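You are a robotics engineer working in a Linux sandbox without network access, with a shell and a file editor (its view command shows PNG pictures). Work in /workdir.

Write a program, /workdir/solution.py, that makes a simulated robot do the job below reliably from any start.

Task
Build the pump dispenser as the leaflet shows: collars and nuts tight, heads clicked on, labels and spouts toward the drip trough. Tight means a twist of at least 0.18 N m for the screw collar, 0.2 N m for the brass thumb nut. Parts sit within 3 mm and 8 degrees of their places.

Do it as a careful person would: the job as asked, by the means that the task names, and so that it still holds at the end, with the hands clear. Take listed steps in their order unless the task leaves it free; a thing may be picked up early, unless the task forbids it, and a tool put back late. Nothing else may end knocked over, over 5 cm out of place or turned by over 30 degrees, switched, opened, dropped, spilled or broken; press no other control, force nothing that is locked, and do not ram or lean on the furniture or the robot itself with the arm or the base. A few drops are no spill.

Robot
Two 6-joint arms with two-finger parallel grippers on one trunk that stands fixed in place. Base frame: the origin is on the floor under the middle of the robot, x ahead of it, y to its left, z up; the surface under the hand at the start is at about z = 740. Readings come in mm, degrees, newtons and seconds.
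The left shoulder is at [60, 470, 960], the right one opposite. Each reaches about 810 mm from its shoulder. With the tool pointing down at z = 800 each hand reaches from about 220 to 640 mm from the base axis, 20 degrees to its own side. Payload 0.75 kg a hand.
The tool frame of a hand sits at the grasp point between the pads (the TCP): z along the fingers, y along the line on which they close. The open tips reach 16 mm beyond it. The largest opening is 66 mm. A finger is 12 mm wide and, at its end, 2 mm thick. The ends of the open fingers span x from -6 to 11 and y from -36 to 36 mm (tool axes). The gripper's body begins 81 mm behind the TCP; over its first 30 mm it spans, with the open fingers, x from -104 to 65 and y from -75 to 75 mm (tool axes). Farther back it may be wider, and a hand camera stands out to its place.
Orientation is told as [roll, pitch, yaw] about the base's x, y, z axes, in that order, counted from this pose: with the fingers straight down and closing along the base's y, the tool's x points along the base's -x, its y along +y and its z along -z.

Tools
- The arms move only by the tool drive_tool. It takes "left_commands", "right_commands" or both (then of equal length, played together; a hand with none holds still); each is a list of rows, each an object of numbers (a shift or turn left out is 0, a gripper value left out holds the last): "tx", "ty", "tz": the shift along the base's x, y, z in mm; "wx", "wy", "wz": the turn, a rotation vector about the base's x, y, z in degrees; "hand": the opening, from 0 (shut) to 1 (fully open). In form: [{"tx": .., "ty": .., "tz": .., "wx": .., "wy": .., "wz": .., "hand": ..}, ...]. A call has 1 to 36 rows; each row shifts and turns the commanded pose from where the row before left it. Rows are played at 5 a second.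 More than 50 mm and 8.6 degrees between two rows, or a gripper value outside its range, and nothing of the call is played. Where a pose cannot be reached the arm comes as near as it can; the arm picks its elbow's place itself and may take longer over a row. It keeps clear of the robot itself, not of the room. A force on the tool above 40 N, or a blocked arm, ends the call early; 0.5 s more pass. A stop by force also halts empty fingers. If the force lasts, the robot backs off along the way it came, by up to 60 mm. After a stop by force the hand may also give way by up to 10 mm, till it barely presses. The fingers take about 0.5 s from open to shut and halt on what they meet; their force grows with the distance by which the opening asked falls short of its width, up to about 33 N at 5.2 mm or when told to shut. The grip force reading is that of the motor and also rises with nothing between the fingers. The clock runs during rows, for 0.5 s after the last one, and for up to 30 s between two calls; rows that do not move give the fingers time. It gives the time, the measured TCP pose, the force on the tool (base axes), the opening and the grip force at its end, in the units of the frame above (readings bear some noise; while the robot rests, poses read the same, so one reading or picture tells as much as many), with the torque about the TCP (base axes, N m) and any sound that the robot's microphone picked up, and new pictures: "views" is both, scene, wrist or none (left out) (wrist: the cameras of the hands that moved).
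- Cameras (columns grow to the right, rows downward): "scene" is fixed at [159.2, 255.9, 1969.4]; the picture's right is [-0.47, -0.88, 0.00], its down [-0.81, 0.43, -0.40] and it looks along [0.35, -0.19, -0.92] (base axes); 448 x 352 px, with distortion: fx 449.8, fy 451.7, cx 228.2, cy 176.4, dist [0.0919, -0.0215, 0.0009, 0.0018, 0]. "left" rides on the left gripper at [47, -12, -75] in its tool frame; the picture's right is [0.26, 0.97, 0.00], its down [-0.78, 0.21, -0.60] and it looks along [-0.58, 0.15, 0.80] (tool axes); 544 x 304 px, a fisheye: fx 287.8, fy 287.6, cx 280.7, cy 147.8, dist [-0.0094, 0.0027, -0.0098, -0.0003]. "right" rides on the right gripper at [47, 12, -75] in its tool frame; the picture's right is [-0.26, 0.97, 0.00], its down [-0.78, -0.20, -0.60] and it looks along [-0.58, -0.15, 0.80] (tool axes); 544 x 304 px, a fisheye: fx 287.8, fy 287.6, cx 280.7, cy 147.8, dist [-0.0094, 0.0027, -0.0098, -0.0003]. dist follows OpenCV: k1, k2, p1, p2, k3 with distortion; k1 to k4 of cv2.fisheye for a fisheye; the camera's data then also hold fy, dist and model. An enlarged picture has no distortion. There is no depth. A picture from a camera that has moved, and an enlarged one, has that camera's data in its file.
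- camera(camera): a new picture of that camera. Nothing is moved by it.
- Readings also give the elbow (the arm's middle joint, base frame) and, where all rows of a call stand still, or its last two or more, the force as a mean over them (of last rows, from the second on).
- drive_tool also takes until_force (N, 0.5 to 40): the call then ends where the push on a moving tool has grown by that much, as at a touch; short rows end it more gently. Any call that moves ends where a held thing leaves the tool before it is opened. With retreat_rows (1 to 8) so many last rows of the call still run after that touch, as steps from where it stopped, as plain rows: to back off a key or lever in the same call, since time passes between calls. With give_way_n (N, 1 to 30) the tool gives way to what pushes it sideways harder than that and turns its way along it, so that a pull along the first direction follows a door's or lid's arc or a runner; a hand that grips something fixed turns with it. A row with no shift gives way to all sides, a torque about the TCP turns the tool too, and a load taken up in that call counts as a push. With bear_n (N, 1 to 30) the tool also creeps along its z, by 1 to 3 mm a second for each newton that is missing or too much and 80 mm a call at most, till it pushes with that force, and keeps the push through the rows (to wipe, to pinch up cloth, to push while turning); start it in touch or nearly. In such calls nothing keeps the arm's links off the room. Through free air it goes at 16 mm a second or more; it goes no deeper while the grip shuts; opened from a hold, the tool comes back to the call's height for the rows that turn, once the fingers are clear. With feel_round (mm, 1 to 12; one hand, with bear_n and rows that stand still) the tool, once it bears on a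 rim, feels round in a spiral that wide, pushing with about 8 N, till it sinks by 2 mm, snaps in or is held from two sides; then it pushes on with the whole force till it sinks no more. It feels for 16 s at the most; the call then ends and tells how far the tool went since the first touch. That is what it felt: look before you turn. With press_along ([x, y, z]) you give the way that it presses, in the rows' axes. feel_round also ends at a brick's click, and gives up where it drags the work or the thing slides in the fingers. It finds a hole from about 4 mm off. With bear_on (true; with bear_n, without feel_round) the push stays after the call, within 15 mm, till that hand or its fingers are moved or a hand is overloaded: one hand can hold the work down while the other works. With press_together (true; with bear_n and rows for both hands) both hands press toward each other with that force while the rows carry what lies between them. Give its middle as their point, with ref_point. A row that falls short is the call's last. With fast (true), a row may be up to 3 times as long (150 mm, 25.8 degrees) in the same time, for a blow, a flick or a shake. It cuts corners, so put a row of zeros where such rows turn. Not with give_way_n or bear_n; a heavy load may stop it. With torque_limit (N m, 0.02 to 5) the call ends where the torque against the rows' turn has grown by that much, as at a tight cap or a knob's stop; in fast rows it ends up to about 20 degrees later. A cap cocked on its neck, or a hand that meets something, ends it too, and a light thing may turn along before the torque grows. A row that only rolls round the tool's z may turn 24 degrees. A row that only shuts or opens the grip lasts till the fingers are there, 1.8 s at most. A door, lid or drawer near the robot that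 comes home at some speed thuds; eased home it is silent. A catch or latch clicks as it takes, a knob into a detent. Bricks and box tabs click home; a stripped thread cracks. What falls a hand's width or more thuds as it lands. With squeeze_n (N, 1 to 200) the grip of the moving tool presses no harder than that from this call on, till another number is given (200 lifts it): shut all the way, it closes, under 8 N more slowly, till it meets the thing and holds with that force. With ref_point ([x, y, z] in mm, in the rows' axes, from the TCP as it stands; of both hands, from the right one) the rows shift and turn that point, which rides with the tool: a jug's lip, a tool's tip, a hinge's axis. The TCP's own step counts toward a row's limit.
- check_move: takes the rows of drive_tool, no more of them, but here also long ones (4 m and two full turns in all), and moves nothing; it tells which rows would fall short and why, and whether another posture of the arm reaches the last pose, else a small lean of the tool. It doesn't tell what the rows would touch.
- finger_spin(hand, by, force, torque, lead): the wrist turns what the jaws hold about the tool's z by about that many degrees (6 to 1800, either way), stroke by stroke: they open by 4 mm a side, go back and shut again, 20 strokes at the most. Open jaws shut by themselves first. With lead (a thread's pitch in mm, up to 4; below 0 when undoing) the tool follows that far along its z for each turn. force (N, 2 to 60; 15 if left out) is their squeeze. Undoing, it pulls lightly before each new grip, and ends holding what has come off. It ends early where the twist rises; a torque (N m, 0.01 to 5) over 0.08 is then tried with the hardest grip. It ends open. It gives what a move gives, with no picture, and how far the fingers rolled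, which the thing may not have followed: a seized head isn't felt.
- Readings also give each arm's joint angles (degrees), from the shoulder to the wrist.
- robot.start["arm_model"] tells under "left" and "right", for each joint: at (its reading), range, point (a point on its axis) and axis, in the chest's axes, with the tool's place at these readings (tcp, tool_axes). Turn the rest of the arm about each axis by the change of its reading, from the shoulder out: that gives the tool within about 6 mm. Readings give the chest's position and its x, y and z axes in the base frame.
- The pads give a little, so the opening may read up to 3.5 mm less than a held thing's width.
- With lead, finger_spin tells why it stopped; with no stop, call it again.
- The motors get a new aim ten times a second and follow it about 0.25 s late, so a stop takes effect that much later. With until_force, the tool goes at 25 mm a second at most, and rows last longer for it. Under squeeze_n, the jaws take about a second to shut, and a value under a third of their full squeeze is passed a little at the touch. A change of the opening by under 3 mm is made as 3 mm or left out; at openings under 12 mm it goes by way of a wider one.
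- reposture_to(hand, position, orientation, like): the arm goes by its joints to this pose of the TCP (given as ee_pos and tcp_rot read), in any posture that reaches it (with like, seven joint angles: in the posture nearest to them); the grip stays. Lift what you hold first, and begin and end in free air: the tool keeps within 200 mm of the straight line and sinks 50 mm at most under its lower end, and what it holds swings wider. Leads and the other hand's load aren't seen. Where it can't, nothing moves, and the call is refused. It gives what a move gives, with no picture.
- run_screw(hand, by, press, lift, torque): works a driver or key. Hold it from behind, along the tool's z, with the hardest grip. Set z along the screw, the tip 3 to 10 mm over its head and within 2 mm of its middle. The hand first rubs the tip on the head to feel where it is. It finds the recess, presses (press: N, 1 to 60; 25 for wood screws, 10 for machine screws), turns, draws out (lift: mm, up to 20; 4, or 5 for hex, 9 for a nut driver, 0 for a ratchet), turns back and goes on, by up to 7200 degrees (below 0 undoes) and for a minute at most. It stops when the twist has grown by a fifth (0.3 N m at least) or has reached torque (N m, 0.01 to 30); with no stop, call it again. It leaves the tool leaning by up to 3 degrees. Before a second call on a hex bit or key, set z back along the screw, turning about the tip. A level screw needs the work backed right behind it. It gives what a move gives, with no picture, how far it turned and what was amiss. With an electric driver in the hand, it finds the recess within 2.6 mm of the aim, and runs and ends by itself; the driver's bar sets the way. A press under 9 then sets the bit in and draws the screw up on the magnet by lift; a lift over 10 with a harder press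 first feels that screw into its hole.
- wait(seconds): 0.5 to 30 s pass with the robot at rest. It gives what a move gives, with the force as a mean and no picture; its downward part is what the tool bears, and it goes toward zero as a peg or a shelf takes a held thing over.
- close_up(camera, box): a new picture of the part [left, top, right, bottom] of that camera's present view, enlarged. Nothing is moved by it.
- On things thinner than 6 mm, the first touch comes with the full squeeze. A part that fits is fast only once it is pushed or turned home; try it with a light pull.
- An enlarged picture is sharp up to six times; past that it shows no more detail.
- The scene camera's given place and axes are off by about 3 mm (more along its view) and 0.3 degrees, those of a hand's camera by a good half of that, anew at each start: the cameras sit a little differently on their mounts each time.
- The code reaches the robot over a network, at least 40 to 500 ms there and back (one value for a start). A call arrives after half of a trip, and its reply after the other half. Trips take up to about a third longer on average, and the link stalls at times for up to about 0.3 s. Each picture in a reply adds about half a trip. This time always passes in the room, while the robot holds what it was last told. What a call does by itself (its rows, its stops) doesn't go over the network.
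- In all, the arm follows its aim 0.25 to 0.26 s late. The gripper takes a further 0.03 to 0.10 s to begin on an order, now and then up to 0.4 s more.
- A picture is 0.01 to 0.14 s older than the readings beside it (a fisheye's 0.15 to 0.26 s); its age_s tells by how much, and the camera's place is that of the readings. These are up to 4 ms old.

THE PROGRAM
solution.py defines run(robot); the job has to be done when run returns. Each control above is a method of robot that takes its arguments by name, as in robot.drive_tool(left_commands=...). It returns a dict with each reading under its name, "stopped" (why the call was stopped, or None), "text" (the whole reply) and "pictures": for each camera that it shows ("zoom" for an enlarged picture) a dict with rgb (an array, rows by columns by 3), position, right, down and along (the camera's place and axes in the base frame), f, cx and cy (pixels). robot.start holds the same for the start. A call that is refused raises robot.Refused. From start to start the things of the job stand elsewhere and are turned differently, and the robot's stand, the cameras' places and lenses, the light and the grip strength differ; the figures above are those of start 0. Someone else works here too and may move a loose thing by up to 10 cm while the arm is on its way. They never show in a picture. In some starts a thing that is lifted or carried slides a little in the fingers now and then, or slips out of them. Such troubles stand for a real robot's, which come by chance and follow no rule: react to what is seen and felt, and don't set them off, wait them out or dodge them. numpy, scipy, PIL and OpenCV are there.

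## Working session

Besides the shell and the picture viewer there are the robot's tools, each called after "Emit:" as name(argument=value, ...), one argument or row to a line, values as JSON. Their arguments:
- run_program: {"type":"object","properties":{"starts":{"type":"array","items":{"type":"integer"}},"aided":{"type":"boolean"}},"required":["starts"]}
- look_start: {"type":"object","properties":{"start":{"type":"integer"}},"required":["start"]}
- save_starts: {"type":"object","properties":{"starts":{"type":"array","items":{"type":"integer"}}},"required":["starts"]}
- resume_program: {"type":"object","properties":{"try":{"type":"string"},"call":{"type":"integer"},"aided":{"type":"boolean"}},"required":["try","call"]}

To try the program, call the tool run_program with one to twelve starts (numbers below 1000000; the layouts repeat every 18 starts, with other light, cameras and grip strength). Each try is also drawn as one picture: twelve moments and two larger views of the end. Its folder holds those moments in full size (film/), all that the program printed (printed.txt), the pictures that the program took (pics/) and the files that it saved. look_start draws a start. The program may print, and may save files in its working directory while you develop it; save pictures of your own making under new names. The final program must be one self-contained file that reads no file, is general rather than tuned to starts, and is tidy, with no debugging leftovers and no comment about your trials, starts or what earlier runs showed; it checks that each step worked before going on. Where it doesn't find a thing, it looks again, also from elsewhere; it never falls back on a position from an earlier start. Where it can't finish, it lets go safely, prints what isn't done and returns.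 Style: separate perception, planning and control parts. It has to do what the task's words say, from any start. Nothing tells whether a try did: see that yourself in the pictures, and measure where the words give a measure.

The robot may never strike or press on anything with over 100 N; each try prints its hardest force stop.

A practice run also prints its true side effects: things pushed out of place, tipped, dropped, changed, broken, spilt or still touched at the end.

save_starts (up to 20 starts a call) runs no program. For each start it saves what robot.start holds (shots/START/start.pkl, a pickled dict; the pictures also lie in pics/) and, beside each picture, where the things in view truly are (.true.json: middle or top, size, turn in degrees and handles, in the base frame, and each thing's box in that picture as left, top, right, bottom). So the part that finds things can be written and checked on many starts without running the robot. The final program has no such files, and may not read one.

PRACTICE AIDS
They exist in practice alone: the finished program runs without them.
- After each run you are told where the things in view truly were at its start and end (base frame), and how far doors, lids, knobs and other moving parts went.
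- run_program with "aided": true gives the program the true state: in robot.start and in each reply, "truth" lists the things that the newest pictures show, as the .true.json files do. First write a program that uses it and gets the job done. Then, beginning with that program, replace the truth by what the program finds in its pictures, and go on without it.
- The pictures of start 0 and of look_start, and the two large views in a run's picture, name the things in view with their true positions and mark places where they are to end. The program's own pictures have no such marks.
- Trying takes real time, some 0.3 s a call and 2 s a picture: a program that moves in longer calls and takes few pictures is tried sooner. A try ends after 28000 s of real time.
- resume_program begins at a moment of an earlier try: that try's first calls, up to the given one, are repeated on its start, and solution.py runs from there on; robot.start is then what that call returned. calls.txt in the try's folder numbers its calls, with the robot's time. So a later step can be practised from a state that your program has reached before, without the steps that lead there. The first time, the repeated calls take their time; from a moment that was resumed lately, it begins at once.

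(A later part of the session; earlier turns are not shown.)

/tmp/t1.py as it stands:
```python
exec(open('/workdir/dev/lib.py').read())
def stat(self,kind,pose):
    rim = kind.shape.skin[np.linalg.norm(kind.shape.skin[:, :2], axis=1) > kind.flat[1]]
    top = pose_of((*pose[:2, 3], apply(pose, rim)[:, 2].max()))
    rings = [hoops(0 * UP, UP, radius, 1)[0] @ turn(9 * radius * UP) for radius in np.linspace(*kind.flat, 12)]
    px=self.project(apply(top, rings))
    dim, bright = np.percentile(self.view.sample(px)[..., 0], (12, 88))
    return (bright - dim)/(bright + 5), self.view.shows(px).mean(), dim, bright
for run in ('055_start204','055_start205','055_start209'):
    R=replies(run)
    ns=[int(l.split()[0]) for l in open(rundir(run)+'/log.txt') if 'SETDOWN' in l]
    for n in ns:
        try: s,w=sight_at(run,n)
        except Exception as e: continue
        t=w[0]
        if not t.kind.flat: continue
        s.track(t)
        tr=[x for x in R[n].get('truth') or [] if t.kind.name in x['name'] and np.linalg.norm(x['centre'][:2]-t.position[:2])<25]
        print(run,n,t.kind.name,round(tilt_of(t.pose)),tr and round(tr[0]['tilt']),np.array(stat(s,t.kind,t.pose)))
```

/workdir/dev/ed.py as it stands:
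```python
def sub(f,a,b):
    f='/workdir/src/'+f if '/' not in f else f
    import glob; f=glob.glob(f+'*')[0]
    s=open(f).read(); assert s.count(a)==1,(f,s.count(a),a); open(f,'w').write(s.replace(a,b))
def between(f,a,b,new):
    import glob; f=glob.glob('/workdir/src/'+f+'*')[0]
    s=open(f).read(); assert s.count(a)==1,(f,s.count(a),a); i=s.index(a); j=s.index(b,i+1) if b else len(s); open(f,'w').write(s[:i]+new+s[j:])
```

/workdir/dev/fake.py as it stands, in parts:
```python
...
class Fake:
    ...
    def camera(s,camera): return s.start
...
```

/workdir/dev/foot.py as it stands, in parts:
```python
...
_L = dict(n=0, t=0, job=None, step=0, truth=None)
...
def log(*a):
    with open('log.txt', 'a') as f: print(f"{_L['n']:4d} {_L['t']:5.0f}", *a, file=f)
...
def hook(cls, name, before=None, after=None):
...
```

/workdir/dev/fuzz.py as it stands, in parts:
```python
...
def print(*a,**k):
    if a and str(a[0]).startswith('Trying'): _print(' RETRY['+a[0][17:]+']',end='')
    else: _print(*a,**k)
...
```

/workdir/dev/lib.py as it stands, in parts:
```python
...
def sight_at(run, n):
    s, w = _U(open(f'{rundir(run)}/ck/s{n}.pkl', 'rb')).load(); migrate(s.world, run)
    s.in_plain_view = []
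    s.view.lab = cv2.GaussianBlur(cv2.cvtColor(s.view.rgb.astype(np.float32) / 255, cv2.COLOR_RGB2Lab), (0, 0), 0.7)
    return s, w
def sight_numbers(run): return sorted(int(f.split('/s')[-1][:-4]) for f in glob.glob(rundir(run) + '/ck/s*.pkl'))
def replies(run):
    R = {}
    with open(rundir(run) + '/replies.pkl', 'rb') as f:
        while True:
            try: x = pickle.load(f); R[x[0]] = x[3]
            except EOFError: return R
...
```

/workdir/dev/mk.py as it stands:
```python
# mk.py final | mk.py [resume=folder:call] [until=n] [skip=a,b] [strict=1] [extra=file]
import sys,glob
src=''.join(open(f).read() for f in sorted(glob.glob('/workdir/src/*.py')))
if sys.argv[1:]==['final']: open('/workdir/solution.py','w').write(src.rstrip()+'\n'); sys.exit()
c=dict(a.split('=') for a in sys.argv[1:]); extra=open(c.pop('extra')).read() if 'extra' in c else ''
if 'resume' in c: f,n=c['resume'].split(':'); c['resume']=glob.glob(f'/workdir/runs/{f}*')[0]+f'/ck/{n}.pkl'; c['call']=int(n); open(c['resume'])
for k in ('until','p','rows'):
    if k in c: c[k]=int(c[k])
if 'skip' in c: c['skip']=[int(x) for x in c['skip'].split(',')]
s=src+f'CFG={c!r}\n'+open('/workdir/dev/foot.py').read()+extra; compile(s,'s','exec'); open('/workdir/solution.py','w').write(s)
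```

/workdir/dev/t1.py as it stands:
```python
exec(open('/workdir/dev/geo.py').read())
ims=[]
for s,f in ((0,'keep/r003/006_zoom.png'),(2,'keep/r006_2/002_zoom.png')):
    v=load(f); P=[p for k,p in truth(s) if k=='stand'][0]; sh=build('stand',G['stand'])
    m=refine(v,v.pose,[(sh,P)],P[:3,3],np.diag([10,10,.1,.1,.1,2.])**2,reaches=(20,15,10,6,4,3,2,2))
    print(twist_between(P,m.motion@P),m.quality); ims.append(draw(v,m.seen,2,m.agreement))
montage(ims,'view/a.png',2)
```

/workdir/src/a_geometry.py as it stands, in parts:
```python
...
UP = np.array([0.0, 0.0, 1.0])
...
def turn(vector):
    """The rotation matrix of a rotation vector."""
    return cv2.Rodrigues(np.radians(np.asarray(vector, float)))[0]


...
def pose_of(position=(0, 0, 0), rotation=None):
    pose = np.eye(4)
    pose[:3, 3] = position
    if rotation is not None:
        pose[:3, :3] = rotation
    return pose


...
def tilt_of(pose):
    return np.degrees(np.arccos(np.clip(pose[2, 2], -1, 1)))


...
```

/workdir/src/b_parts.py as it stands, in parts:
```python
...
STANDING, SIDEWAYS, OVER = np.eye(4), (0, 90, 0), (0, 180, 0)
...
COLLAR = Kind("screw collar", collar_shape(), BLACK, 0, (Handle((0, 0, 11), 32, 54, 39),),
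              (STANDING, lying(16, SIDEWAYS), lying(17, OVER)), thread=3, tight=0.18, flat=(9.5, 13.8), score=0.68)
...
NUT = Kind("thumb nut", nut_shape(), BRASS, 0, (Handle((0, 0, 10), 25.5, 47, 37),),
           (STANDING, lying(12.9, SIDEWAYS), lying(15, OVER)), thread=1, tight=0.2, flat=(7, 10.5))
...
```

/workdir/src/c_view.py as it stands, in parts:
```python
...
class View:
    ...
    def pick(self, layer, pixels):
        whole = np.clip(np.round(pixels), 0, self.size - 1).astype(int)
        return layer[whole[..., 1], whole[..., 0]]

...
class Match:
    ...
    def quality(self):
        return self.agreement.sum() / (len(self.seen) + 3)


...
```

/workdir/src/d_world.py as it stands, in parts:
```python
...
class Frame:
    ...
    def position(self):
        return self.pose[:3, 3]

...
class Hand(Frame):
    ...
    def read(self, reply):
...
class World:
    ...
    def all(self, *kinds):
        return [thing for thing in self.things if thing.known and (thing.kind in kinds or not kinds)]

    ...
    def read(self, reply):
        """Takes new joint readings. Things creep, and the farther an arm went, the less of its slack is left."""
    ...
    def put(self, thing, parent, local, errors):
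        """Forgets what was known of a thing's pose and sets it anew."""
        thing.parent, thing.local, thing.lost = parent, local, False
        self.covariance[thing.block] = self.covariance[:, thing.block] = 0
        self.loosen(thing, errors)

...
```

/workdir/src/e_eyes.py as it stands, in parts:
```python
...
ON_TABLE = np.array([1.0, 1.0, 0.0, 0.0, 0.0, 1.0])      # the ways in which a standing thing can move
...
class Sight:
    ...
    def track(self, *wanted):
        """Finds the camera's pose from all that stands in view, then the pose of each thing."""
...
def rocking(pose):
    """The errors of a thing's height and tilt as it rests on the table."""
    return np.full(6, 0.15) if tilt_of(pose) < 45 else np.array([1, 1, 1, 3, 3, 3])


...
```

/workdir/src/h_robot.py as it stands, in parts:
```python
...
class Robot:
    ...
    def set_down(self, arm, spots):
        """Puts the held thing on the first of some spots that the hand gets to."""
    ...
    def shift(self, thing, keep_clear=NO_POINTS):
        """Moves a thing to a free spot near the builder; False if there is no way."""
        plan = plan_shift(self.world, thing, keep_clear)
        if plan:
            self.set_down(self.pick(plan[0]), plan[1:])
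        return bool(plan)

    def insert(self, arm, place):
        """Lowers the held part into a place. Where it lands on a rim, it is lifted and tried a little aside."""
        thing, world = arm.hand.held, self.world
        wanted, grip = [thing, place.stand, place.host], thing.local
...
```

```bash
cd /workdir; cat > /tmp/t2.py <<'E'
exec(open('/tmp/t1.py').read().split("for run in")[0])
import collections
out=collections.defaultdict(list)
for run in ('055_start204','055_start205','055_start209'):
    R=replies(run)
    for n in sight_numbers(run):
        T=[x for x in R[n].get('truth') or [] if ('collar' in x['name'] or 'nut' in x['name']) and x['centre'][2]<760]
        if not T: continue
        if all(x['tilt']<100 for x in T) and n%3: continue
        s,w=sight_at(run,n)
        s.track(*w)
        for t in s.world.all(COLLAR,NUT):
            tr=[x for x in T if t.kind.name in x['name'] and np.linalg.norm(x['centre'][:2]-t.position[:2])<15]
            if not tr or t.parent is not None or 45<tr[0]['tilt']<135 or s.quality.get(t,0)<0.5: continue
            v=stat(s,t.kind,t.pose)
            if v[1]<1: continue
            out[(t.kind.name,'scene' if s.camera is s.world.scene else 'hand', 'near' if np.linalg.norm(s.camera.position-t.position)<170 else 'far',tr[0]['tilt']>135)].append(v[0])
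for k,v in sorted(out.items()): print(k,len(v),np.percentile(v,(0,10,50,90,100)))
E
time python /tmp/t2.py
```

```text
('screw collar', 'hand', 'far', False) 45 [0.05 0.06 0.09 0.15 0.37]
('screw collar', 'hand', 'near', False) 24 [0.08 0.11 0.18 0.3  0.4 ]
('screw collar', 'hand', 'near', True) 17 [0.54 0.55 0.71 0.82 0.86]
('screw collar', 'scene', 'far', False) 2 [0.07 0.07 0.07 0.07 0.07]
('thumb nut', 'hand', 'far', False) 1 [0.13 0.13 0.13 0.13 0.13]
('thumb nut', 'hand', 'near', False) 8 [0.07 0.11 0.22 0.31 0.36]
real	1m30.064s
user	1m31.176s
sys	0m1.852s
```

```bash
cd /workdir/dev; cat > /tmp/e.py <<'E'
import sys; sys.path.insert(0,'/workdir/dev')
from ed import *
sub('h','''        if plan:
            self.set_down(self.pick(plan[0]), plan[1:])
        return bool(plan)
''','''        if plan:
            righted = tilt_of(thing.pose) > 45 > tilt_of(plan[1])
            self.set_down(self.pick(plan[0]), plan[1:])
            if righted and thing.kind.flat:
                thing.lost = True       # its ends look alike from the side, so a search has to tell which is up
        return bool(plan)
''')
E
python /tmp/e.py; cd ..; sed -n 405,440p src/f_plan.py; python dev/mk.py resume=055_start205:416 until=10; awk '$1<=416' runs/055_start205/log.txt | grep STEP | tail -1
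```

```text
def plan_shift(world, thing, keep_clear=NO_POINTS):
    """A (carry, spot) that brings a thing to where the builder can take it: from straight above, if possible.

    Failing that, it goes to where the same hand gets a better grip on it, or where it makes room if that is all.
    """
    if tilt_of(thing.pose) > 45:
        return plan_righting(world, thing, keep_clear)
    builder = world.hands[BUILDER]
    as_it_lies = {hand: plan_carry(world, hand, thing).cost for hand in world.hands.values()}

    def relays(hand, rank):
        """Yields plans; the higher the rank, the farther off and the harder to take the thing may be left."""
        taker, reach, limit = [(builder, 565, 2.2), (builder, 650, 2.2), (builder, 720, as_it_lies[builder] - 0.5),
                               (hand, np.inf, as_it_lies[hand] - 1)][rank]
        if rank and len(keep_clear):
            taker, reach, limit = hand, np.inf, 2.2 * rank
        for spot in itertools.islice(free_spots(world, hand, thing, keep_clear, reach), 12 if rank < 2 else 250):
            onward = plan_carry(world, taker, thing, fitting=not rank, start=spot).cost
            carry = onward < min(limit, 6) and plan_carry(world, hand, thing, spot)
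            if carry and carry.cost < np.inf:
                yield replace(carry, cost=carry.cost + max(onward - 2.2, 0) + 5 * rank), spot

    plans = []
    for rank, hand in itertools.product(range(4), as_it_lies):
        ideal = as_it_lies[hand] + 5 * rank
        options = itertools.islice(relays(hand, rank), 4)
        while min((plan[0].cost for plan in plans), default=np.inf) > ideal + 2 and (plan := next(options, None)):
            plans.append(plan)
    return min(plans, key=lambda plan: plan[0].cost, default=None)


def beyond_reach(stand_pose):
    """By how much the farthest place on the stand is too far for the builder's upright tool."""
    posts, pockets = (reach_to(BUILDER, apply(stand_pose, [(ROW_X, y, 0) for y in ys])) for ys in (POST_YS, POCKET_YS))
 386   625 STEP 9 ck
```

Emit:
resume_program(
  try="055_start205",
  call=416,
  aided=true,
)

```text
start 205: the program ran to its end; ended at 997 s after 194 calls; force stops 0; side effects: none; picture: runs/056_start205/film.png
truly, at the start (base frame, mm): dispenser stand middle [605.0, -96.0, 812.0], turned -104.0 degrees; drip trough middle [431.0, -25.0, 749.0], turned -80.0 degrees; shampoo flask middle [428.0, 123.0, 793.0], turned -94.0 degrees; dip tube middle [647.0, 240.0, 821.0], turned -95.0 degrees; conditioner flask middle [523.0, 93.0, 793.0], turned -78.0 degrees; dip tube middle [642.0, 180.0, 821.0], turned -95.0 degrees; body wash flask middle [432.0, 302.0, 793.0], turned -74.0 degrees; dip tube middle [638.0, 121.0, 821.0], turned -95.0 degrees; locking bar middle [629.0, -406.0, 762.0], turned -89.0 degrees; screw collar middle [392.0, -246.0, 748.0], turned -60.0 degrees; pump head middle [491.0, -267.0, 751.0], turned -72.0 degrees; screw collar middle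 [345.0, -309.0, 748.0], turned -84.0 degrees; pump head middle [509.0, -331.0, 751.0], turned -64.0 degrees; screw collar middle [429.0, -336.0, 748.0], turned -80.0 degrees; pump head middle [484.0, -406.0, 751.0], turned -79.0 degrees; brass thumb nut middle [329.0, -380.0, 747.0], turned -84.0 degrees
truly, at the end (base frame, mm): dispenser stand middle [407.0, 183.0, 812.0], turned -84.0 degrees; drip trough middle [374.0, 180.0, 759.0], turned -84.0 degrees; shampoo flask middle [421.0, 252.0, 803.0], turned -84.0 degrees; dip tube middle [421.0, 252.0, 829.0], turned -158.0 degrees; conditioner flask middle [428.0, 186.0, 803.0], turned -86.0 degrees; dip tube middle [429.0, 186.0, 829.0], turned -42.0 degrees; body wash flask middle [436.0, 120.0, 803.0], turned -85.0 degrees; dip tube middle [436.0, 121.0, 829.0], turned -10.0 degrees; locking bar middle [629.0, -406.0, 762.0], turned -89.0 degrees; screw collar middle [300.0, 132.0, 748.0], turned -176.0 degrees; pump head middle [280.0, 37.0, 751.0], turned -75.0 degrees; screw collar middle [421.0, 252.0, 853.0], turned -74.0 degrees; pump head middle [509.0, -331.0, 751.0], turned -64.0 degrees; screw collar middle [428.0, 186.0, 853.0], turned 31.0 degrees; pump head middle [484.0, -406.0, 751.0], turned -79.0 degrees; brass thumb nut middle [329.0, -380.0, 747.0], turned -84.0 degrees
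```

```bash
cd /workdir; grep -v "move\|opening\|miss\|look" runs/056_start205/log.txt | cut -c1-130 | head -50
```

```text
 416     0 resumed; drift [np.float64(0.04), np.float64(0.05)]
 416     0 STEP 9 ck
 416     0 RECOVER ck ['colla']
 421   681   find colla 0.73 [ 439. -236.  756.] -94 90
 421   681 PICK right colla [ 439. -236.  756.] cost 4.1 tilt 52
 438   707 SETDOWN [340.5 -84.2] 
 438   707 RECOVER ck ['colla']
 441   712   find colla 0.94 [344. -85. 740.] 28 0
 441   712 PICK left colla [344. -85. 740.] cost 1.0 tilt 12
 456   739 SETDOWN [555.  317.6] 
 456   739 PICK left colla [555. 318. 740.] cost 1.4 tilt 0
 465   754 INSERT colla ck
 482   776 FINISH colla ck [ 0.1 -0.2  6.5]
 519   843 DONE colla [ 0.6  0.3 -1.4 -0.2 -1.1 -0. ]
 519   843   truth [([-111.7, -39.5], [740.0, 757.0], -92), ([21.1, 67.2], [845.0, 861.0], 10)]
 519   843 STEP 10 ck
 519   843 PICK left colla [360. -11. 740.] cost 1.4 tilt 0
 530   860 INSERT colla ck
 547   884 FINISH colla ck [ 0.  -0.   8.9]
 610   997 DONE colla [-0.  -0.3 -1.7  0.4 -0.9  0. ]
 610   997   truth [([-111.7, -39.5], [740.0, 757.0], -92), ([21.1, 67.2], [845.0, 861.0], 10), ([21.2, 0.8], [845.0, 861.0], 115)
 610   997 STEP 11 ck
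 610   997 END left [-0.1  0.1 -0.4  0.1 -0.2  2.2  0.   0.1 -0.7  1.1  2.1  0. ] right [ 2.  -0.6  0.5 -5.  -2.3  5.7  0.   1.1 -
```

```bash
cd /workdir; cat > dev/xflip.py <<'E'

def _flip(s, r, x, t, *a, **k):
    if r and t.kind is COLLAR and 45 < tilt_of(t.pose) < 135 and not _L.get('flipped'):
        _L['flipped'] = 1; p = t.pose @ pose_of(17 * UP, turn(OVER))
        s.world.put(t, None, p, 3 * ON_TABLE + rocking(p)); log('FLIPPED')
hook(Sight, 'find', None, _flip)
E
python dev/mk.py resume=055_start205:416 until=9 extra=dev/xflip.py; rm -rf runs/056_start205/ck runs/056_start205/ov runs/055_start204/ck runs/055_start204/ov
```

```text
(no output)
```

Emit:
resume_program(
  try="055_start205",
  call=416,
  aided=true,
)

```text
start 205: the program ran to its end; ended at 844 s after 105 calls; force stops 0; side effects: none; picture: runs/057_start205/film.png
truly, at the start (base frame, mm): dispenser stand middle [605.0, -96.0, 812.0], turned -104.0 degrees; drip trough middle [431.0, -25.0, 749.0], turned -80.0 degrees; shampoo flask middle [428.0, 123.0, 793.0], turned -94.0 degrees; dip tube middle [647.0, 240.0, 821.0], turned -95.0 degrees; conditioner flask middle [523.0, 93.0, 793.0], turned -78.0 degrees; dip tube middle [642.0, 180.0, 821.0], turned -95.0 degrees; body wash flask middle [432.0, 302.0, 793.0], turned -74.0 degrees; dip tube middle [638.0, 121.0, 821.0], turned -95.0 degrees; locking bar middle [629.0, -406.0, 762.0], turned -89.0 degrees; screw collar middle [392.0, -246.0, 748.0], turned -60.0 degrees; pump head middle [491.0, -267.0, 751.0], turned -72.0 degrees; screw collar middle [345.0, -309.0, 748.0], turned -84.0 degrees; pump head middle [509.0, -331.0, 751.0], turned -64.0 degrees; screw collar middle [429.0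, -336.0, 748.0], turned -80.0 degrees; pump head middle [484.0, -406.0, 751.0], turned -79.0 degrees; brass thumb nut middle [329.0, -380.0, 747.0], turned -84.0 degrees
truly, at the end (base frame, mm): dispenser stand middle [407.0, 183.0, 812.0], turned -84.0 degrees; drip trough middle [374.0, 180.0, 759.0], turned -84.0 degrees; shampoo flask middle [421.0, 251.0, 803.0], turned -86.0 degrees; dip tube middle [422.0, 252.0, 829.0], turned -160.0 degrees; conditioner flask middle [429.0, 186.0, 803.0], turned -84.0 degrees; dip tube middle [429.0, 187.0, 829.0], turned 20.0 degrees; body wash flask middle [436.0, 120.0, 803.0], turned -85.0 degrees; dip tube middle [436.0, 120.0, 829.0], turned -10.0 degrees; locking bar middle [629.0, -406.0, 762.0], turned -89.0 degrees; screw collar middle [300.0, 132.0, 748.0], turned -176.0 degrees; pump head middle [280.0, 37.0, 751.0], turned -75.0 degrees; screw collar middle [421.0, 251.0, 853.0], turned -98.0 degrees; pump head middle [509.0, -331.0, 751.0], turned -64.0 degrees; screw collar middle [356.0, -11.0, 748.0], turned -6.0 degrees; pump head middle [484.0, -406.0, 751.0], turned -79.0 degrees; brass thumb nut middle [329.0, -380.0, 747.0], turned -84.0 degrees
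```

```bash
cd /workdir; grep -v "move\|opening\|miss\|look" runs/057_start205/log.txt | cut -c1-130 | head -50
```

```text
 416     0 resumed; drift [np.float64(0.04), np.float64(0.05)]
 416     0 STEP 9 ck
 416     0 RECOVER ck ['colla']
 421   681   find colla 0.75 [ 422. -235.  756.] -3 90
 421   681 FLIPPED
 421   681 PICK right colla [ 439. -236.  756.] cost 4.1 tilt 52
 438   707 SETDOWN [339.9 -87.9] 
 438   707 RECOVER ck ['colla']
 441   713   find colla 0.94 [344. -89. 740.] 23 0
 441   713 PICK left colla [344. -89. 740.] cost 1.0 tilt 12
 456   742 SETDOWN [556.5 319.4] 
 456   742 PICK left colla [557. 319. 740.] cost 1.4 tilt 0
 467   758 INSERT colla ck
 488   783 FINISH colla ck [-0.1  0.   6.3]
 521   844 DONE colla [-0.2 -0.6 -0.6  1.5  0.1 -0. ]
 521   844   truth [([-111.7, -39.5], [740.0, 757.0], -92), ([21.0, 66.2], [845.0, 861.0], -14)]
 521   844 STEP 10 ck
 521   844 END left [-0.1  0.1 -0.3  0.1 -0.2  2.2  0.   0.1 -0.7  1.   1.9  0. ] right [ 2.  -0.6  0.5 -5.  -2.2  5.7  0.   1.2 -
```

```bash
cd /workdir; sed -i "s/ and not _L.get('flipped'):/ and not _L.get('flipped') and _L['n'] < 424 and t.position[0] > 430:/" dev/xflip.py; python dev/mk.py resume=055_start205:416 until=9 extra=dev/xflip.py; rm -rf runs/057_start205/ck runs/057_start205/ov
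```

```text
(no output)
```

Emit:
resume_program(
  try="055_start205",
  call=416,
  aided=true,
)

```text
start 205: the program ran to its end; ended at 939 s after 163 calls; force stops 0; side effects: none; picture: runs/058_start205/film.png
truly, at the start (base frame, mm): dispenser stand middle [605.0, -96.0, 812.0], turned -104.0 degrees; drip trough middle [431.0, -25.0, 749.0], turned -80.0 degrees; shampoo flask middle [428.0, 123.0, 793.0], turned -94.0 degrees; dip tube middle [647.0, 240.0, 821.0], turned -95.0 degrees; conditioner flask middle [523.0, 93.0, 793.0], turned -78.0 degrees; dip tube middle [642.0, 180.0, 821.0], turned -95.0 degrees; body wash flask middle [432.0, 302.0, 793.0], turned -74.0 degrees; dip tube middle [638.0, 121.0, 821.0], turned -95.0 degrees; locking bar middle [629.0, -406.0, 762.0], turned -89.0 degrees; screw collar middle [392.0, -246.0, 748.0], turned -60.0 degrees; pump head middle [491.0, -267.0, 751.0], turned -72.0 degrees; screw collar middle [345.0, -309.0, 748.0], turned -84.0 degrees; pump head middle [509.0, -331.0, 751.0], turned -64.0 degrees; screw collar middle [429.0, -336.0, 748.0], turned -80.0 degrees; pump head middle [484.0, -406.0, 751.0], turned -79.0 degrees; brass thumb nut middle [329.0, -380.0, 747.0], turned -84.0 degrees
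truly, at the end (base frame, mm): dispenser stand middle [407.0, 183.0, 812.0], turned -84.0 degrees; drip trough middle [374.0, 180.0, 759.0], turned -84.0 degrees; shampoo flask middle [421.0, 251.0, 803.0], turned -85.0 degrees; dip tube middle [422.0, 251.0, 829.0], turned -157.0 degrees; conditioner flask middle [429.0, 186.0, 803.0], turned -84.0 degrees; dip tube middle [429.0, 187.0, 829.0], turned 20.0 degrees; body wash flask middle [436.0, 120.0, 803.0], turned -85.0 degrees; dip tube middle [436.0, 120.0, 829.0], turned -10.0 degrees; locking bar middle [629.0, -406.0, 762.0], turned -89.0 degrees; screw collar middle [300.0, 132.0, 748.0], turned -176.0 degrees; pump head middle [280.0, 37.0, 751.0], turned -75.0 degrees; screw collar middle [320.0, -79.0, 748.0], turned 170.0 degrees; pump head middle [509.0, -331.0, 751.0], turned -64.0 degrees; screw collar middle [421.0, 251.0, 853.0], turned -1.0 degrees; pump head middle [484.0, -406.0, 751.0], turned -79.0 degrees; brass thumb nut middle [329.0, -380.0, 747.0], turned -84.0 degrees
```

```bash
cd /workdir; grep -v "move\|opening\|miss\|look" runs/058_start205/log.txt | cut -c1-130 | head -50
```

```text
 416     0 resumed; drift [np.float64(0.04), np.float64(0.05)]
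 416     0 STEP 9 ck
 416     0 RECOVER ck ['colla']
 421   681   find colla 0.75 [ 422. -235.  756.] -3 90
 421   681 PICK right colla [ 422. -235.  756.] cost 3.3 tilt 52
 440   707 SETDOWN [327.2 -81.9] 
 440   707 RECOVER ck ['colla']
 443   713   find colla 0.92 [330. -82. 757.] 133 180
 443   713 PICK right colla [330. -82. 757.] cost 4.0 tilt 142
 458   738 SETDOWN [360.2 -84.9] LOST
 458   738 RECOVER ck ['colla']
 461   744   find colla 0.90 [393. -79. 756.] -162 90
 461   744 PICK right colla [393. -79. 756.] cost 3.7 tilt 39
 480   774 SETDOWN [ 324.3 -119.9] 
 480   774 RECOVER ck ['head', 'colla']
 483   780   find head 0.95 [ 529. -323.  740.] 26 0
 484   780   find colla 0.94 [ 325. -119.  757.] -171 180
 484   780 PICK right colla [ 325. -119.  757.] cost 3.7 tilt 142
 499   806 SETDOWN [ 357.7 -125.1] 
 499   806 PICK right colla [ 358. -125.  757.] cost 3.3 tilt 53
 514   829 SETDOWN [324.1 -79.9] 
 514   829 RECOVER ck ['colla']
 517   835   find colla 0.92 [323. -80. 740.] -19 0
 517   835 PICK left colla [360. -11. 740.] cost 1.4 tilt 0
 526   851 INSERT colla ck
 545   876 FINISH colla ck [ 0.2 -0.2  9.6]
 579   938 DONE colla [-0.  -0.5 -0.7  0.4 -0.4 -0. ]
 579   938   truth [([-111.7, -39.5], [740.0, 757.0], -92), ([21.0, 66.2], [845.0, 861.0], 83)]
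 579   938 STEP 10 ck
 579   938 END left [-0.1  0.1 -0.4  0.1 -0.2  2.2  0.   0.1 -0.7  0.9  2.1  0. ] right [ 1.9 -0.4  0.4 -5.  -2.1  5.6  0.   1.2 -
```

```bash
cd /workdir; rm -rf runs/058_start205/ck runs/058_start205/ov; cp -r src keep/src_v16; cat src/g_arm.py src/i_fasten.py
```

```text
# ======================================================================================
# Control: moving an arm
# ======================================================================================

TOUCH = np.zeros(3)


class Setback(Exception):
    """A step has not worked, but may be tried again."""


MISHAPS = (Setback, ValueError)     # the latter from a picture or a pose that leaves nothing to compute with


class Give:
    """Learns how far soft joints stay from their aims: by a bias, by sag under load, and by friction."""

    STIFFNESS = np.array([0.75, 4.6, 4.0, 0.18, 0.9, 0.18])     # N m for each degree

    def __init__(self):
        self.terms = np.c_[np.zeros(6), (0, 2.45, 1.8, 1, 1, 0), (0.35, 0.85, 0.45, 0.15, 0.22, 0.4)]
        self.covariance = np.tile(np.diag([0.1, 0.7, 0.2]) ** 2, (6, 1, 1))

    @staticmethod
    def causes(load, ways):
        return np.c_[np.ones(6), load, -ways]

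    def expected(self, load, ways):
        return np.sum(self.terms * self.causes(load, ways), axis=1)

    def for_push(self, slopes, force):
        """How much farther the joints have to aim for the tool to push with a force."""
        return np.degrees(force @ slopes[:3]) / 1000 / self.STIFFNESS

    def unsettle(self, error):
        self.covariance[:, 0, 0] += np.square(error)

    def learn(self, load, ways, found):
        """Takes in what was found after a free move, for the joints that were driven."""
        surprise = found - self.expected(load, ways)
        for joint in np.flatnonzero(ways):
            cause = self.causes(load, ways)[joint]
            shared = self.covariance[joint] @ cause
            gain = shared / (cause @ shared + (0.06, 0.12, 0.2, 0.05, 0.12, 0.08)[joint] ** 2)
            self.terms[joint] += gain * surprise[joint]
            self.covariance[joint] -= np.outer(gain, shared)


class Arm:
    REST = np.array([0.0, -10.0, 105.0, 0.0, 85.0, 0.0])
    IDLE = np.array([0.03, 0.04, 0.06, 0.08, 0.08, 0.15])   # joint moves that are not worth making
    ROW_KEYS = ("tx", "ty", "tz", "wx", "wy", "wz")

    def __init__(self, robot, world, side):
        self.robot, self.world, self.side, self.hand = robot, world, side, world.hands[side]
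        self.give, self.heard, self.shut = Give(), "", False
        self.command, self.in_step = self.hand.reading, False

    def call(self, control, **arguments):
        try:
            reply = getattr(self.robot, control)(**arguments)
        except self.robot.Refused as refusal:
            raise Setback(f"the robot refused a move: {refusal}") from refusal
        self.world.read(reply)
        self.heard += str(reply.get("heard", ""))
        return reply

    def aim_for(self, joints, ways=np.zeros(6), push=None):
        extra = 0 if push is None else self.give.for_push(jacobian(self.side, joints), push)
        return tool_pose(self.side, joints + extra - self.give.expected(gravity_load(self.side, joints), ways))

    def get_in_step(self):
        """Sets the commanded pose outright, which rows cannot do. It takes free air and a well bent elbow."""
        self.command, self.in_step = self.aim_for(self.hand.joints), True
        angles = Rotation.from_matrix(self.command[:3, :3] @ TOOL_DOWN).as_euler("xyz", degrees=True)
        self.call("reposture_to", hand=self.side, position=self.command[:3, 3].tolist(),
                  orientation=angles.tolist(), like=np.insert(self.hand.joints, 2, 0).tolist())

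    def play(self, aims, opening=None, **options):
        """Drives the commanded pose through some aims, one row each where the limits allow it."""
        rows, grip = [], {} if opening is None else {"hand": min(opening / FULL_OPENING, 1.0)}
        self.shut = self.shut if opening is None else opening == 0
        for aim in aims:
            twist = twist_between(self.command, aim)
            count = 1 + int(max(np.linalg.norm(twist[:3]) / 49, np.linalg.norm(twist[3:]) / 25))
            if np.linalg.norm(twist[3:]) / count > 8.4:
                options["fast"] = True
            rows += [dict(zip(self.ROW_KEYS, np.round(twist / count, 4).tolist()), **grip)] * count
            self.command = aim
        for first in range(0, len(rows), 36):
            reply = self.call("drive_tool", **{self.side + "_commands": rows[first:first + 36]}, **options)
            if reply["stopped"] or "out of reach" in reply["text"]:
                self.command, self.in_step = self.hand.reading, False
                self.hand.failures.append(self.hand.true_joints)
                self.check_load()
                raise Setback(f"the {self.side} arm stopped: {reply['stopped'] or 'out of reach'}")
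        self.check_load()

    def check_load(self):
        thing = self.hand.held
        if thing and self.hand.opening < min(thing.handle.width / 3, 5):
            self.world.hand_over(thing, None)
            self.hand.held, thing.lost = None, True
            raise Setback(f"the {thing.kind.name} slipped out of the fingers")

    def follow(self, postures, pace=45.0, opening=None, push=None, **options):
        """Takes the joint readings through some postures at up to pace mm a row, easing out.

        A move that touches something gives the force to push with, even if that is zero.
        """
        postures = np.vstack([self.hand.joints, postures])
        shifts = np.diff([tool_pose(self.side, joints)[:3, 3] for joints in postures], axis=0)
        turns = np.abs(np.diff(postures, axis=0)) * (5, 5, 4, 4, 4, 2)
        steps = np.maximum(np.linalg.norm(shifts, axis=1), turns.max(1))
        marks = np.r_[0, np.cumsum(steps + 1e-6)]
        stops, stride = [marks[-1]], 1.5
        while stops[0] > 1.5 * stride or stops[0] > pace / 2:
            stops.insert(0, stops[0] - min(stride, stops[0] / 1.5))
            stride = min(3 * stride, pace)
        aims, reached, ways = [], self.hand.joints, np.zeros(6)
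        for stop in stops:
            joints = np.array([np.interp(stop, marks, column) for column in postures.T])
            change = joints - reached
            moving = (np.abs(change) > self.IDLE) | (change * ways > 0)
            ways = np.where(moving, np.sign(change), ways)
            if not aims:
                aims.append(self.aim_for(reached, 0.75 * ways))
            reached = np.where(moving, joints, reached)
            aims.append(self.aim_for(reached, ways, push))
        self.play(aims + aims[-1:], opening, **options)
        self.give.unsettle(0.02 + min(marks[-1] / 4000, 0.1))
        if push is None and self.in_step:
            self.give.learn(self.hand.load, ways, self.hand.joints - joints_for(self.side, self.command))

    def line(self, start, end):
        """The joint readings along a straight way, as far as it lies within reach."""
        count = 2 + int(np.linalg.norm(twist_between(start, end)) / 10)
        poses = [blend(start, end, share) for share in np.linspace(0, 1, count)]
        return [self.hand.readings_for(pose if strain(self.hand, pose) < np.inf else within_reach(self.side, pose))
                for pose in poses]

    def go(self, goal, pace=25.0, opening=None, push=None):
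        self.follow(self.line(self.hand.pose, goal)[1:], pace, opening, push)

    def travel(self, goal, opening=None):
        """A long move. After a setback, the fingers first let go of whatever they are not meant to carry."""
        if self.shut and not self.hand.held and self.hand.opening > 3:
            self.set_opening(self.hand.opening + 6)
        if not self.in_step:
            self.pass_over(tool_pose(self.side, self.REST + (self.hand.joints[0], 15, -15, 0, 0, self.hand.joints[5])))
            self.get_in_step()
        self.pass_over(goal, opening)

    def pass_over(self, goal, opening=None):
        """Goes up, over whatever stands in between, and down to a goal."""
        height = travel_height(self.world, self.hand, goal)
        rise, sink = (self.line(pose, shifted(pose, max(height - pose[2, 3], 0) * UP))
                      for pose in (self.hand.pose, goal))
        over = np.linspace(rise[-1], sink[-1], 12)
        if opening is None or abs(opening - self.hand.opening) < 3:
            self.follow([*rise, *over, *sink[::-1]])
        else:
            self.follow([*rise, *over])
            self.follow(sink[::-1], opening=opening)
        self.allow_for_slip()

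    def allow_for_slip(self):
        if self.hand.held:
            self.world.loosen(self.hand.held, (1, 0.1, 1, 0.3, 2, 0.5), self.hand.pose @ pose_of(PAD))

    def bear_down(self, force=0.0):
        """Stays where it is and presses down with a force, letting go of all other strain."""
        self.follow([self.hand.joints], push=-force * UP)

    def rest(self, swing=0.0):
        joints = self.REST + swing * np.eye(6)[0]
        if np.abs(joints - self.hand.true_joints).max() > 8:
            self.travel(tool_pose(self.side, joints), None if self.hand.held else FULL_OPENING)

    def set_opening(self, opening, squeeze=200):
        self.play([self.command], opening, squeeze_n=squeeze)

    def grips(self, handle, squeeze=200):
        """Shuts the fingers, and tells whether they have stopped at a handle's width."""
        self.set_opening(0, squeeze)
        return abs(self.hand.opening + PAD_GIVE - handle.width) < handle.play

    def sight(self):
        return Sight(self.world, View(self.robot.camera(camera=self.side)["pictures"][self.side]), self.hand.camera)

    def look(self, *wanted):
        return self.sight().track(*wanted)

    def align(self, goal, wanted, tolerance, tries=4, height_weight=0.2):
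        """Looks and corrects until the hand is at goal(), a pose that follows what is seen."""
        swing = max(0.7, np.radians(self.hand.held.kind.shape.radius) if self.hand.held else 0)
        for attempt in range(tries):
            sight = self.look(*wanted)
            miss = twist_between(self.hand.pose, goal(), apply(self.hand.pose, PAD))
            if attempt == tries - 1 or np.linalg.norm(miss * (1, 1, height_weight, 1, 1, swing)) < tolerance:
                return sight
            self.go(goal())


# ======================================================================================
# Control: fastening a part that the fingers hold in its place
# ======================================================================================

class Screwing:
    """Runs a collar or nut down its thread with a light grip, and tightens it with a hard one."""

    FRICTION = 0.11     # N m of the twist's reading that the wrist takes itself
    SEATED = 0.13       # N m from which on it is near its seat
    RESERVE = 0.11      # N m beyond what counts as tight
    OVERRUN = 25.0      # degrees that the open fingers turn on

    def __init__(self, arm, place):
        self.arm, self.hand, self.place = arm, arm.hand, place
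        self.thing, self.kind = place.thing, place.kind

    def posture(self, wrist):
        tool = pose_of((*self.place.pose[:2, 3], self.thing.grip_point[2] + PAD[2]), TOOL_DOWN)
        return np.r_[self.hand.readings_for(tool)[:5], wrist]

    def askew(self):
        """Whether the wrist is off the thread's axis, as after the part has slid in the fingers."""
        square = tool_pose(self.arm.side, self.posture(self.hand.joints[5]))
        return np.linalg.norm(twist_between(self.hand.reading, square) * (1, 1, 0.7, 1, 1, 0)) > 4.5

    def grip(self, squeeze=200):
        if not self.arm.grips(self.thing.handle, squeeze):
            self.thing.lost = True
            raise Setback(f"the {self.kind.name} is not on its thread")

    def turn(self, angle):
        self.place.wound += angle
        sink = np.clip(self.place.miss(self.thing)[2], 0, angle / 360 * self.kind.thread)
        self.thing.local = shifted(self.thing.local, -sink * UP)
        self.arm.follow([self.posture(self.hand.joints[5] - angle)], push=-1.5 * UP)

    def let_go(self):
        """Eases off, opens, and turns on a little, since a pad that has slipped may be caught in the ribs."""
        arm, wrist = self.arm, self.hand.joints[5]
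        arm.bear_down()
        stray = (apply(self.hand.pose, PAD) - self.thing.grip_point) * (1, 1, 0)    # it has dragged the stand along
        arm.world.loosen(self.place.stand, (0.5 + np.linalg.norm(stray) / 2) * np.array([1, 1, 0, 0, 0, 0.4]))
        arm.world.constrain(self.thing, self.hand, shifted(self.thing.pose, stray), (2.5, 2.5, 100, 100, 100, 100))
        arm.set_opening(self.thing.handle.release)
        arm.follow([self.posture(wrist), self.posture(max(wrist - self.OVERRUN, -WRIST_TURN))])

    def wind_back(self):
        arm, place = self.arm, self.place
        self.let_go()
        arm.follow([self.posture(WRIST_TURN)])
        arm.world.loosen(self.thing, (0, 0, 1, 0, 0, 0))
        arm.world.loosen(place.host, 0.4 * ON_TABLE)
        arm.look(self.thing, place.host, place.stand)
        centred = self.posture(WRIST_TURN)
        if np.linalg.norm(tool_pose(arm.side, centred)[:2, 3] - self.hand.reading[:2, 3]) > 1:
            arm.follow([centred])

    def free_angle(self):
        """How far it surely still turns freely, by the turns made and by how high it is seen to stand."""
        by_count = 360 * self.place.proud / self.kind.thread - self.place.wound - 30
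        return max(by_count, 360 * (self.place.miss(self.thing)[2] - 3.5) / self.kind.thread)

    def run_down(self):
        for _ in range(10):
            if self.hand.joints[5] < 0 or self.askew():
                self.wind_back()
            if self.free_angle() < 45:
                return
            self.grip(squeeze=9)
            self.turn(min(self.free_angle(), self.hand.joints[5] + WRIST_TURN))

    def tighten(self):
        """Turns on in small steps until it is tight or the pads slip, and gives the greatest twist."""
        self.grip()
        start, twists = self.hand.position, [0.0]
        while twists[-1] < self.kind.tight + self.RESERVE and self.hand.joints[5] > 15 + self.OVERRUN - WRIST_TURN:
            self.turn(6 if twists[-1] > self.SEATED else 15)
            twists.append(self.hand.twist - self.FRICTION)
            if np.linalg.norm((self.hand.position - start)[:2]) > 3 or np.greater(twists, self.SEATED).sum() > 4:
                break
        return max(twists)

    def run(self):
        self.run_down()
        peaks = [self.tighten()]
        while peaks[-1] < self.kind.tight + self.RESERVE and len(peaks) < 6:
            self.wind_back()
            peaks.append(self.tighten())
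        self.let_go()
        return max(peaks) > self.kind.tight


def rub_in(arm, place):
    """Slides a part round under light pressure, so that an edge that lies on a rail drops off it."""
    middle = shifted(arm.hand.pose, -place.miss(place.thing)[:3])
    strokes = [(-11, 0), (-11, -8), (9, -8), (9, 8), (-11, 8), (-2, 0)] @ place.pose[:3, :2].T
    arm.follow([arm.hand.readings_for(shifted(middle, stroke)) for stroke in strokes], 4, push=-3 * UP)
    arm.bear_down()
    arm.world.put(place.thing, place.host, place.thing.local, (2, 2, 3, 1.5, 4, 1))


def snaps_on(arm):
    """Presses down ever harder until a snap is heard."""
    for force in (14, 21, 28, 35, 42, 48):
        if "snap" in arm.heard or arm.hand.push > 32:
            break
        arm.bear_down(force)
    arm.bear_down()
    return "snap" in arm.heard


def press_with_fingertips(arm, head):
    """Presses on a head from above, for when it slips in the grip before it snaps."""
    def tool(height):
        tips = (*head.position[:2], head.skin[:, 2].max() + height)
        return shifted(arm.hand.pose, tips - apply(arm.hand.pose, (4, 0, TIP_Z)))

    arm.go(tool(8), opening=3)
    arm.align(lambda: tool(8), [head], 1.0)
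    arm.go(tool(-2), 6, push=TOUCH)
    snapped = snaps_on(arm)
    arm.go(tool(25), opening=head.handle.approach)
    arm.world.loosen(head, (1, 1, 4, 1, 1, 3))
    return snapped
```

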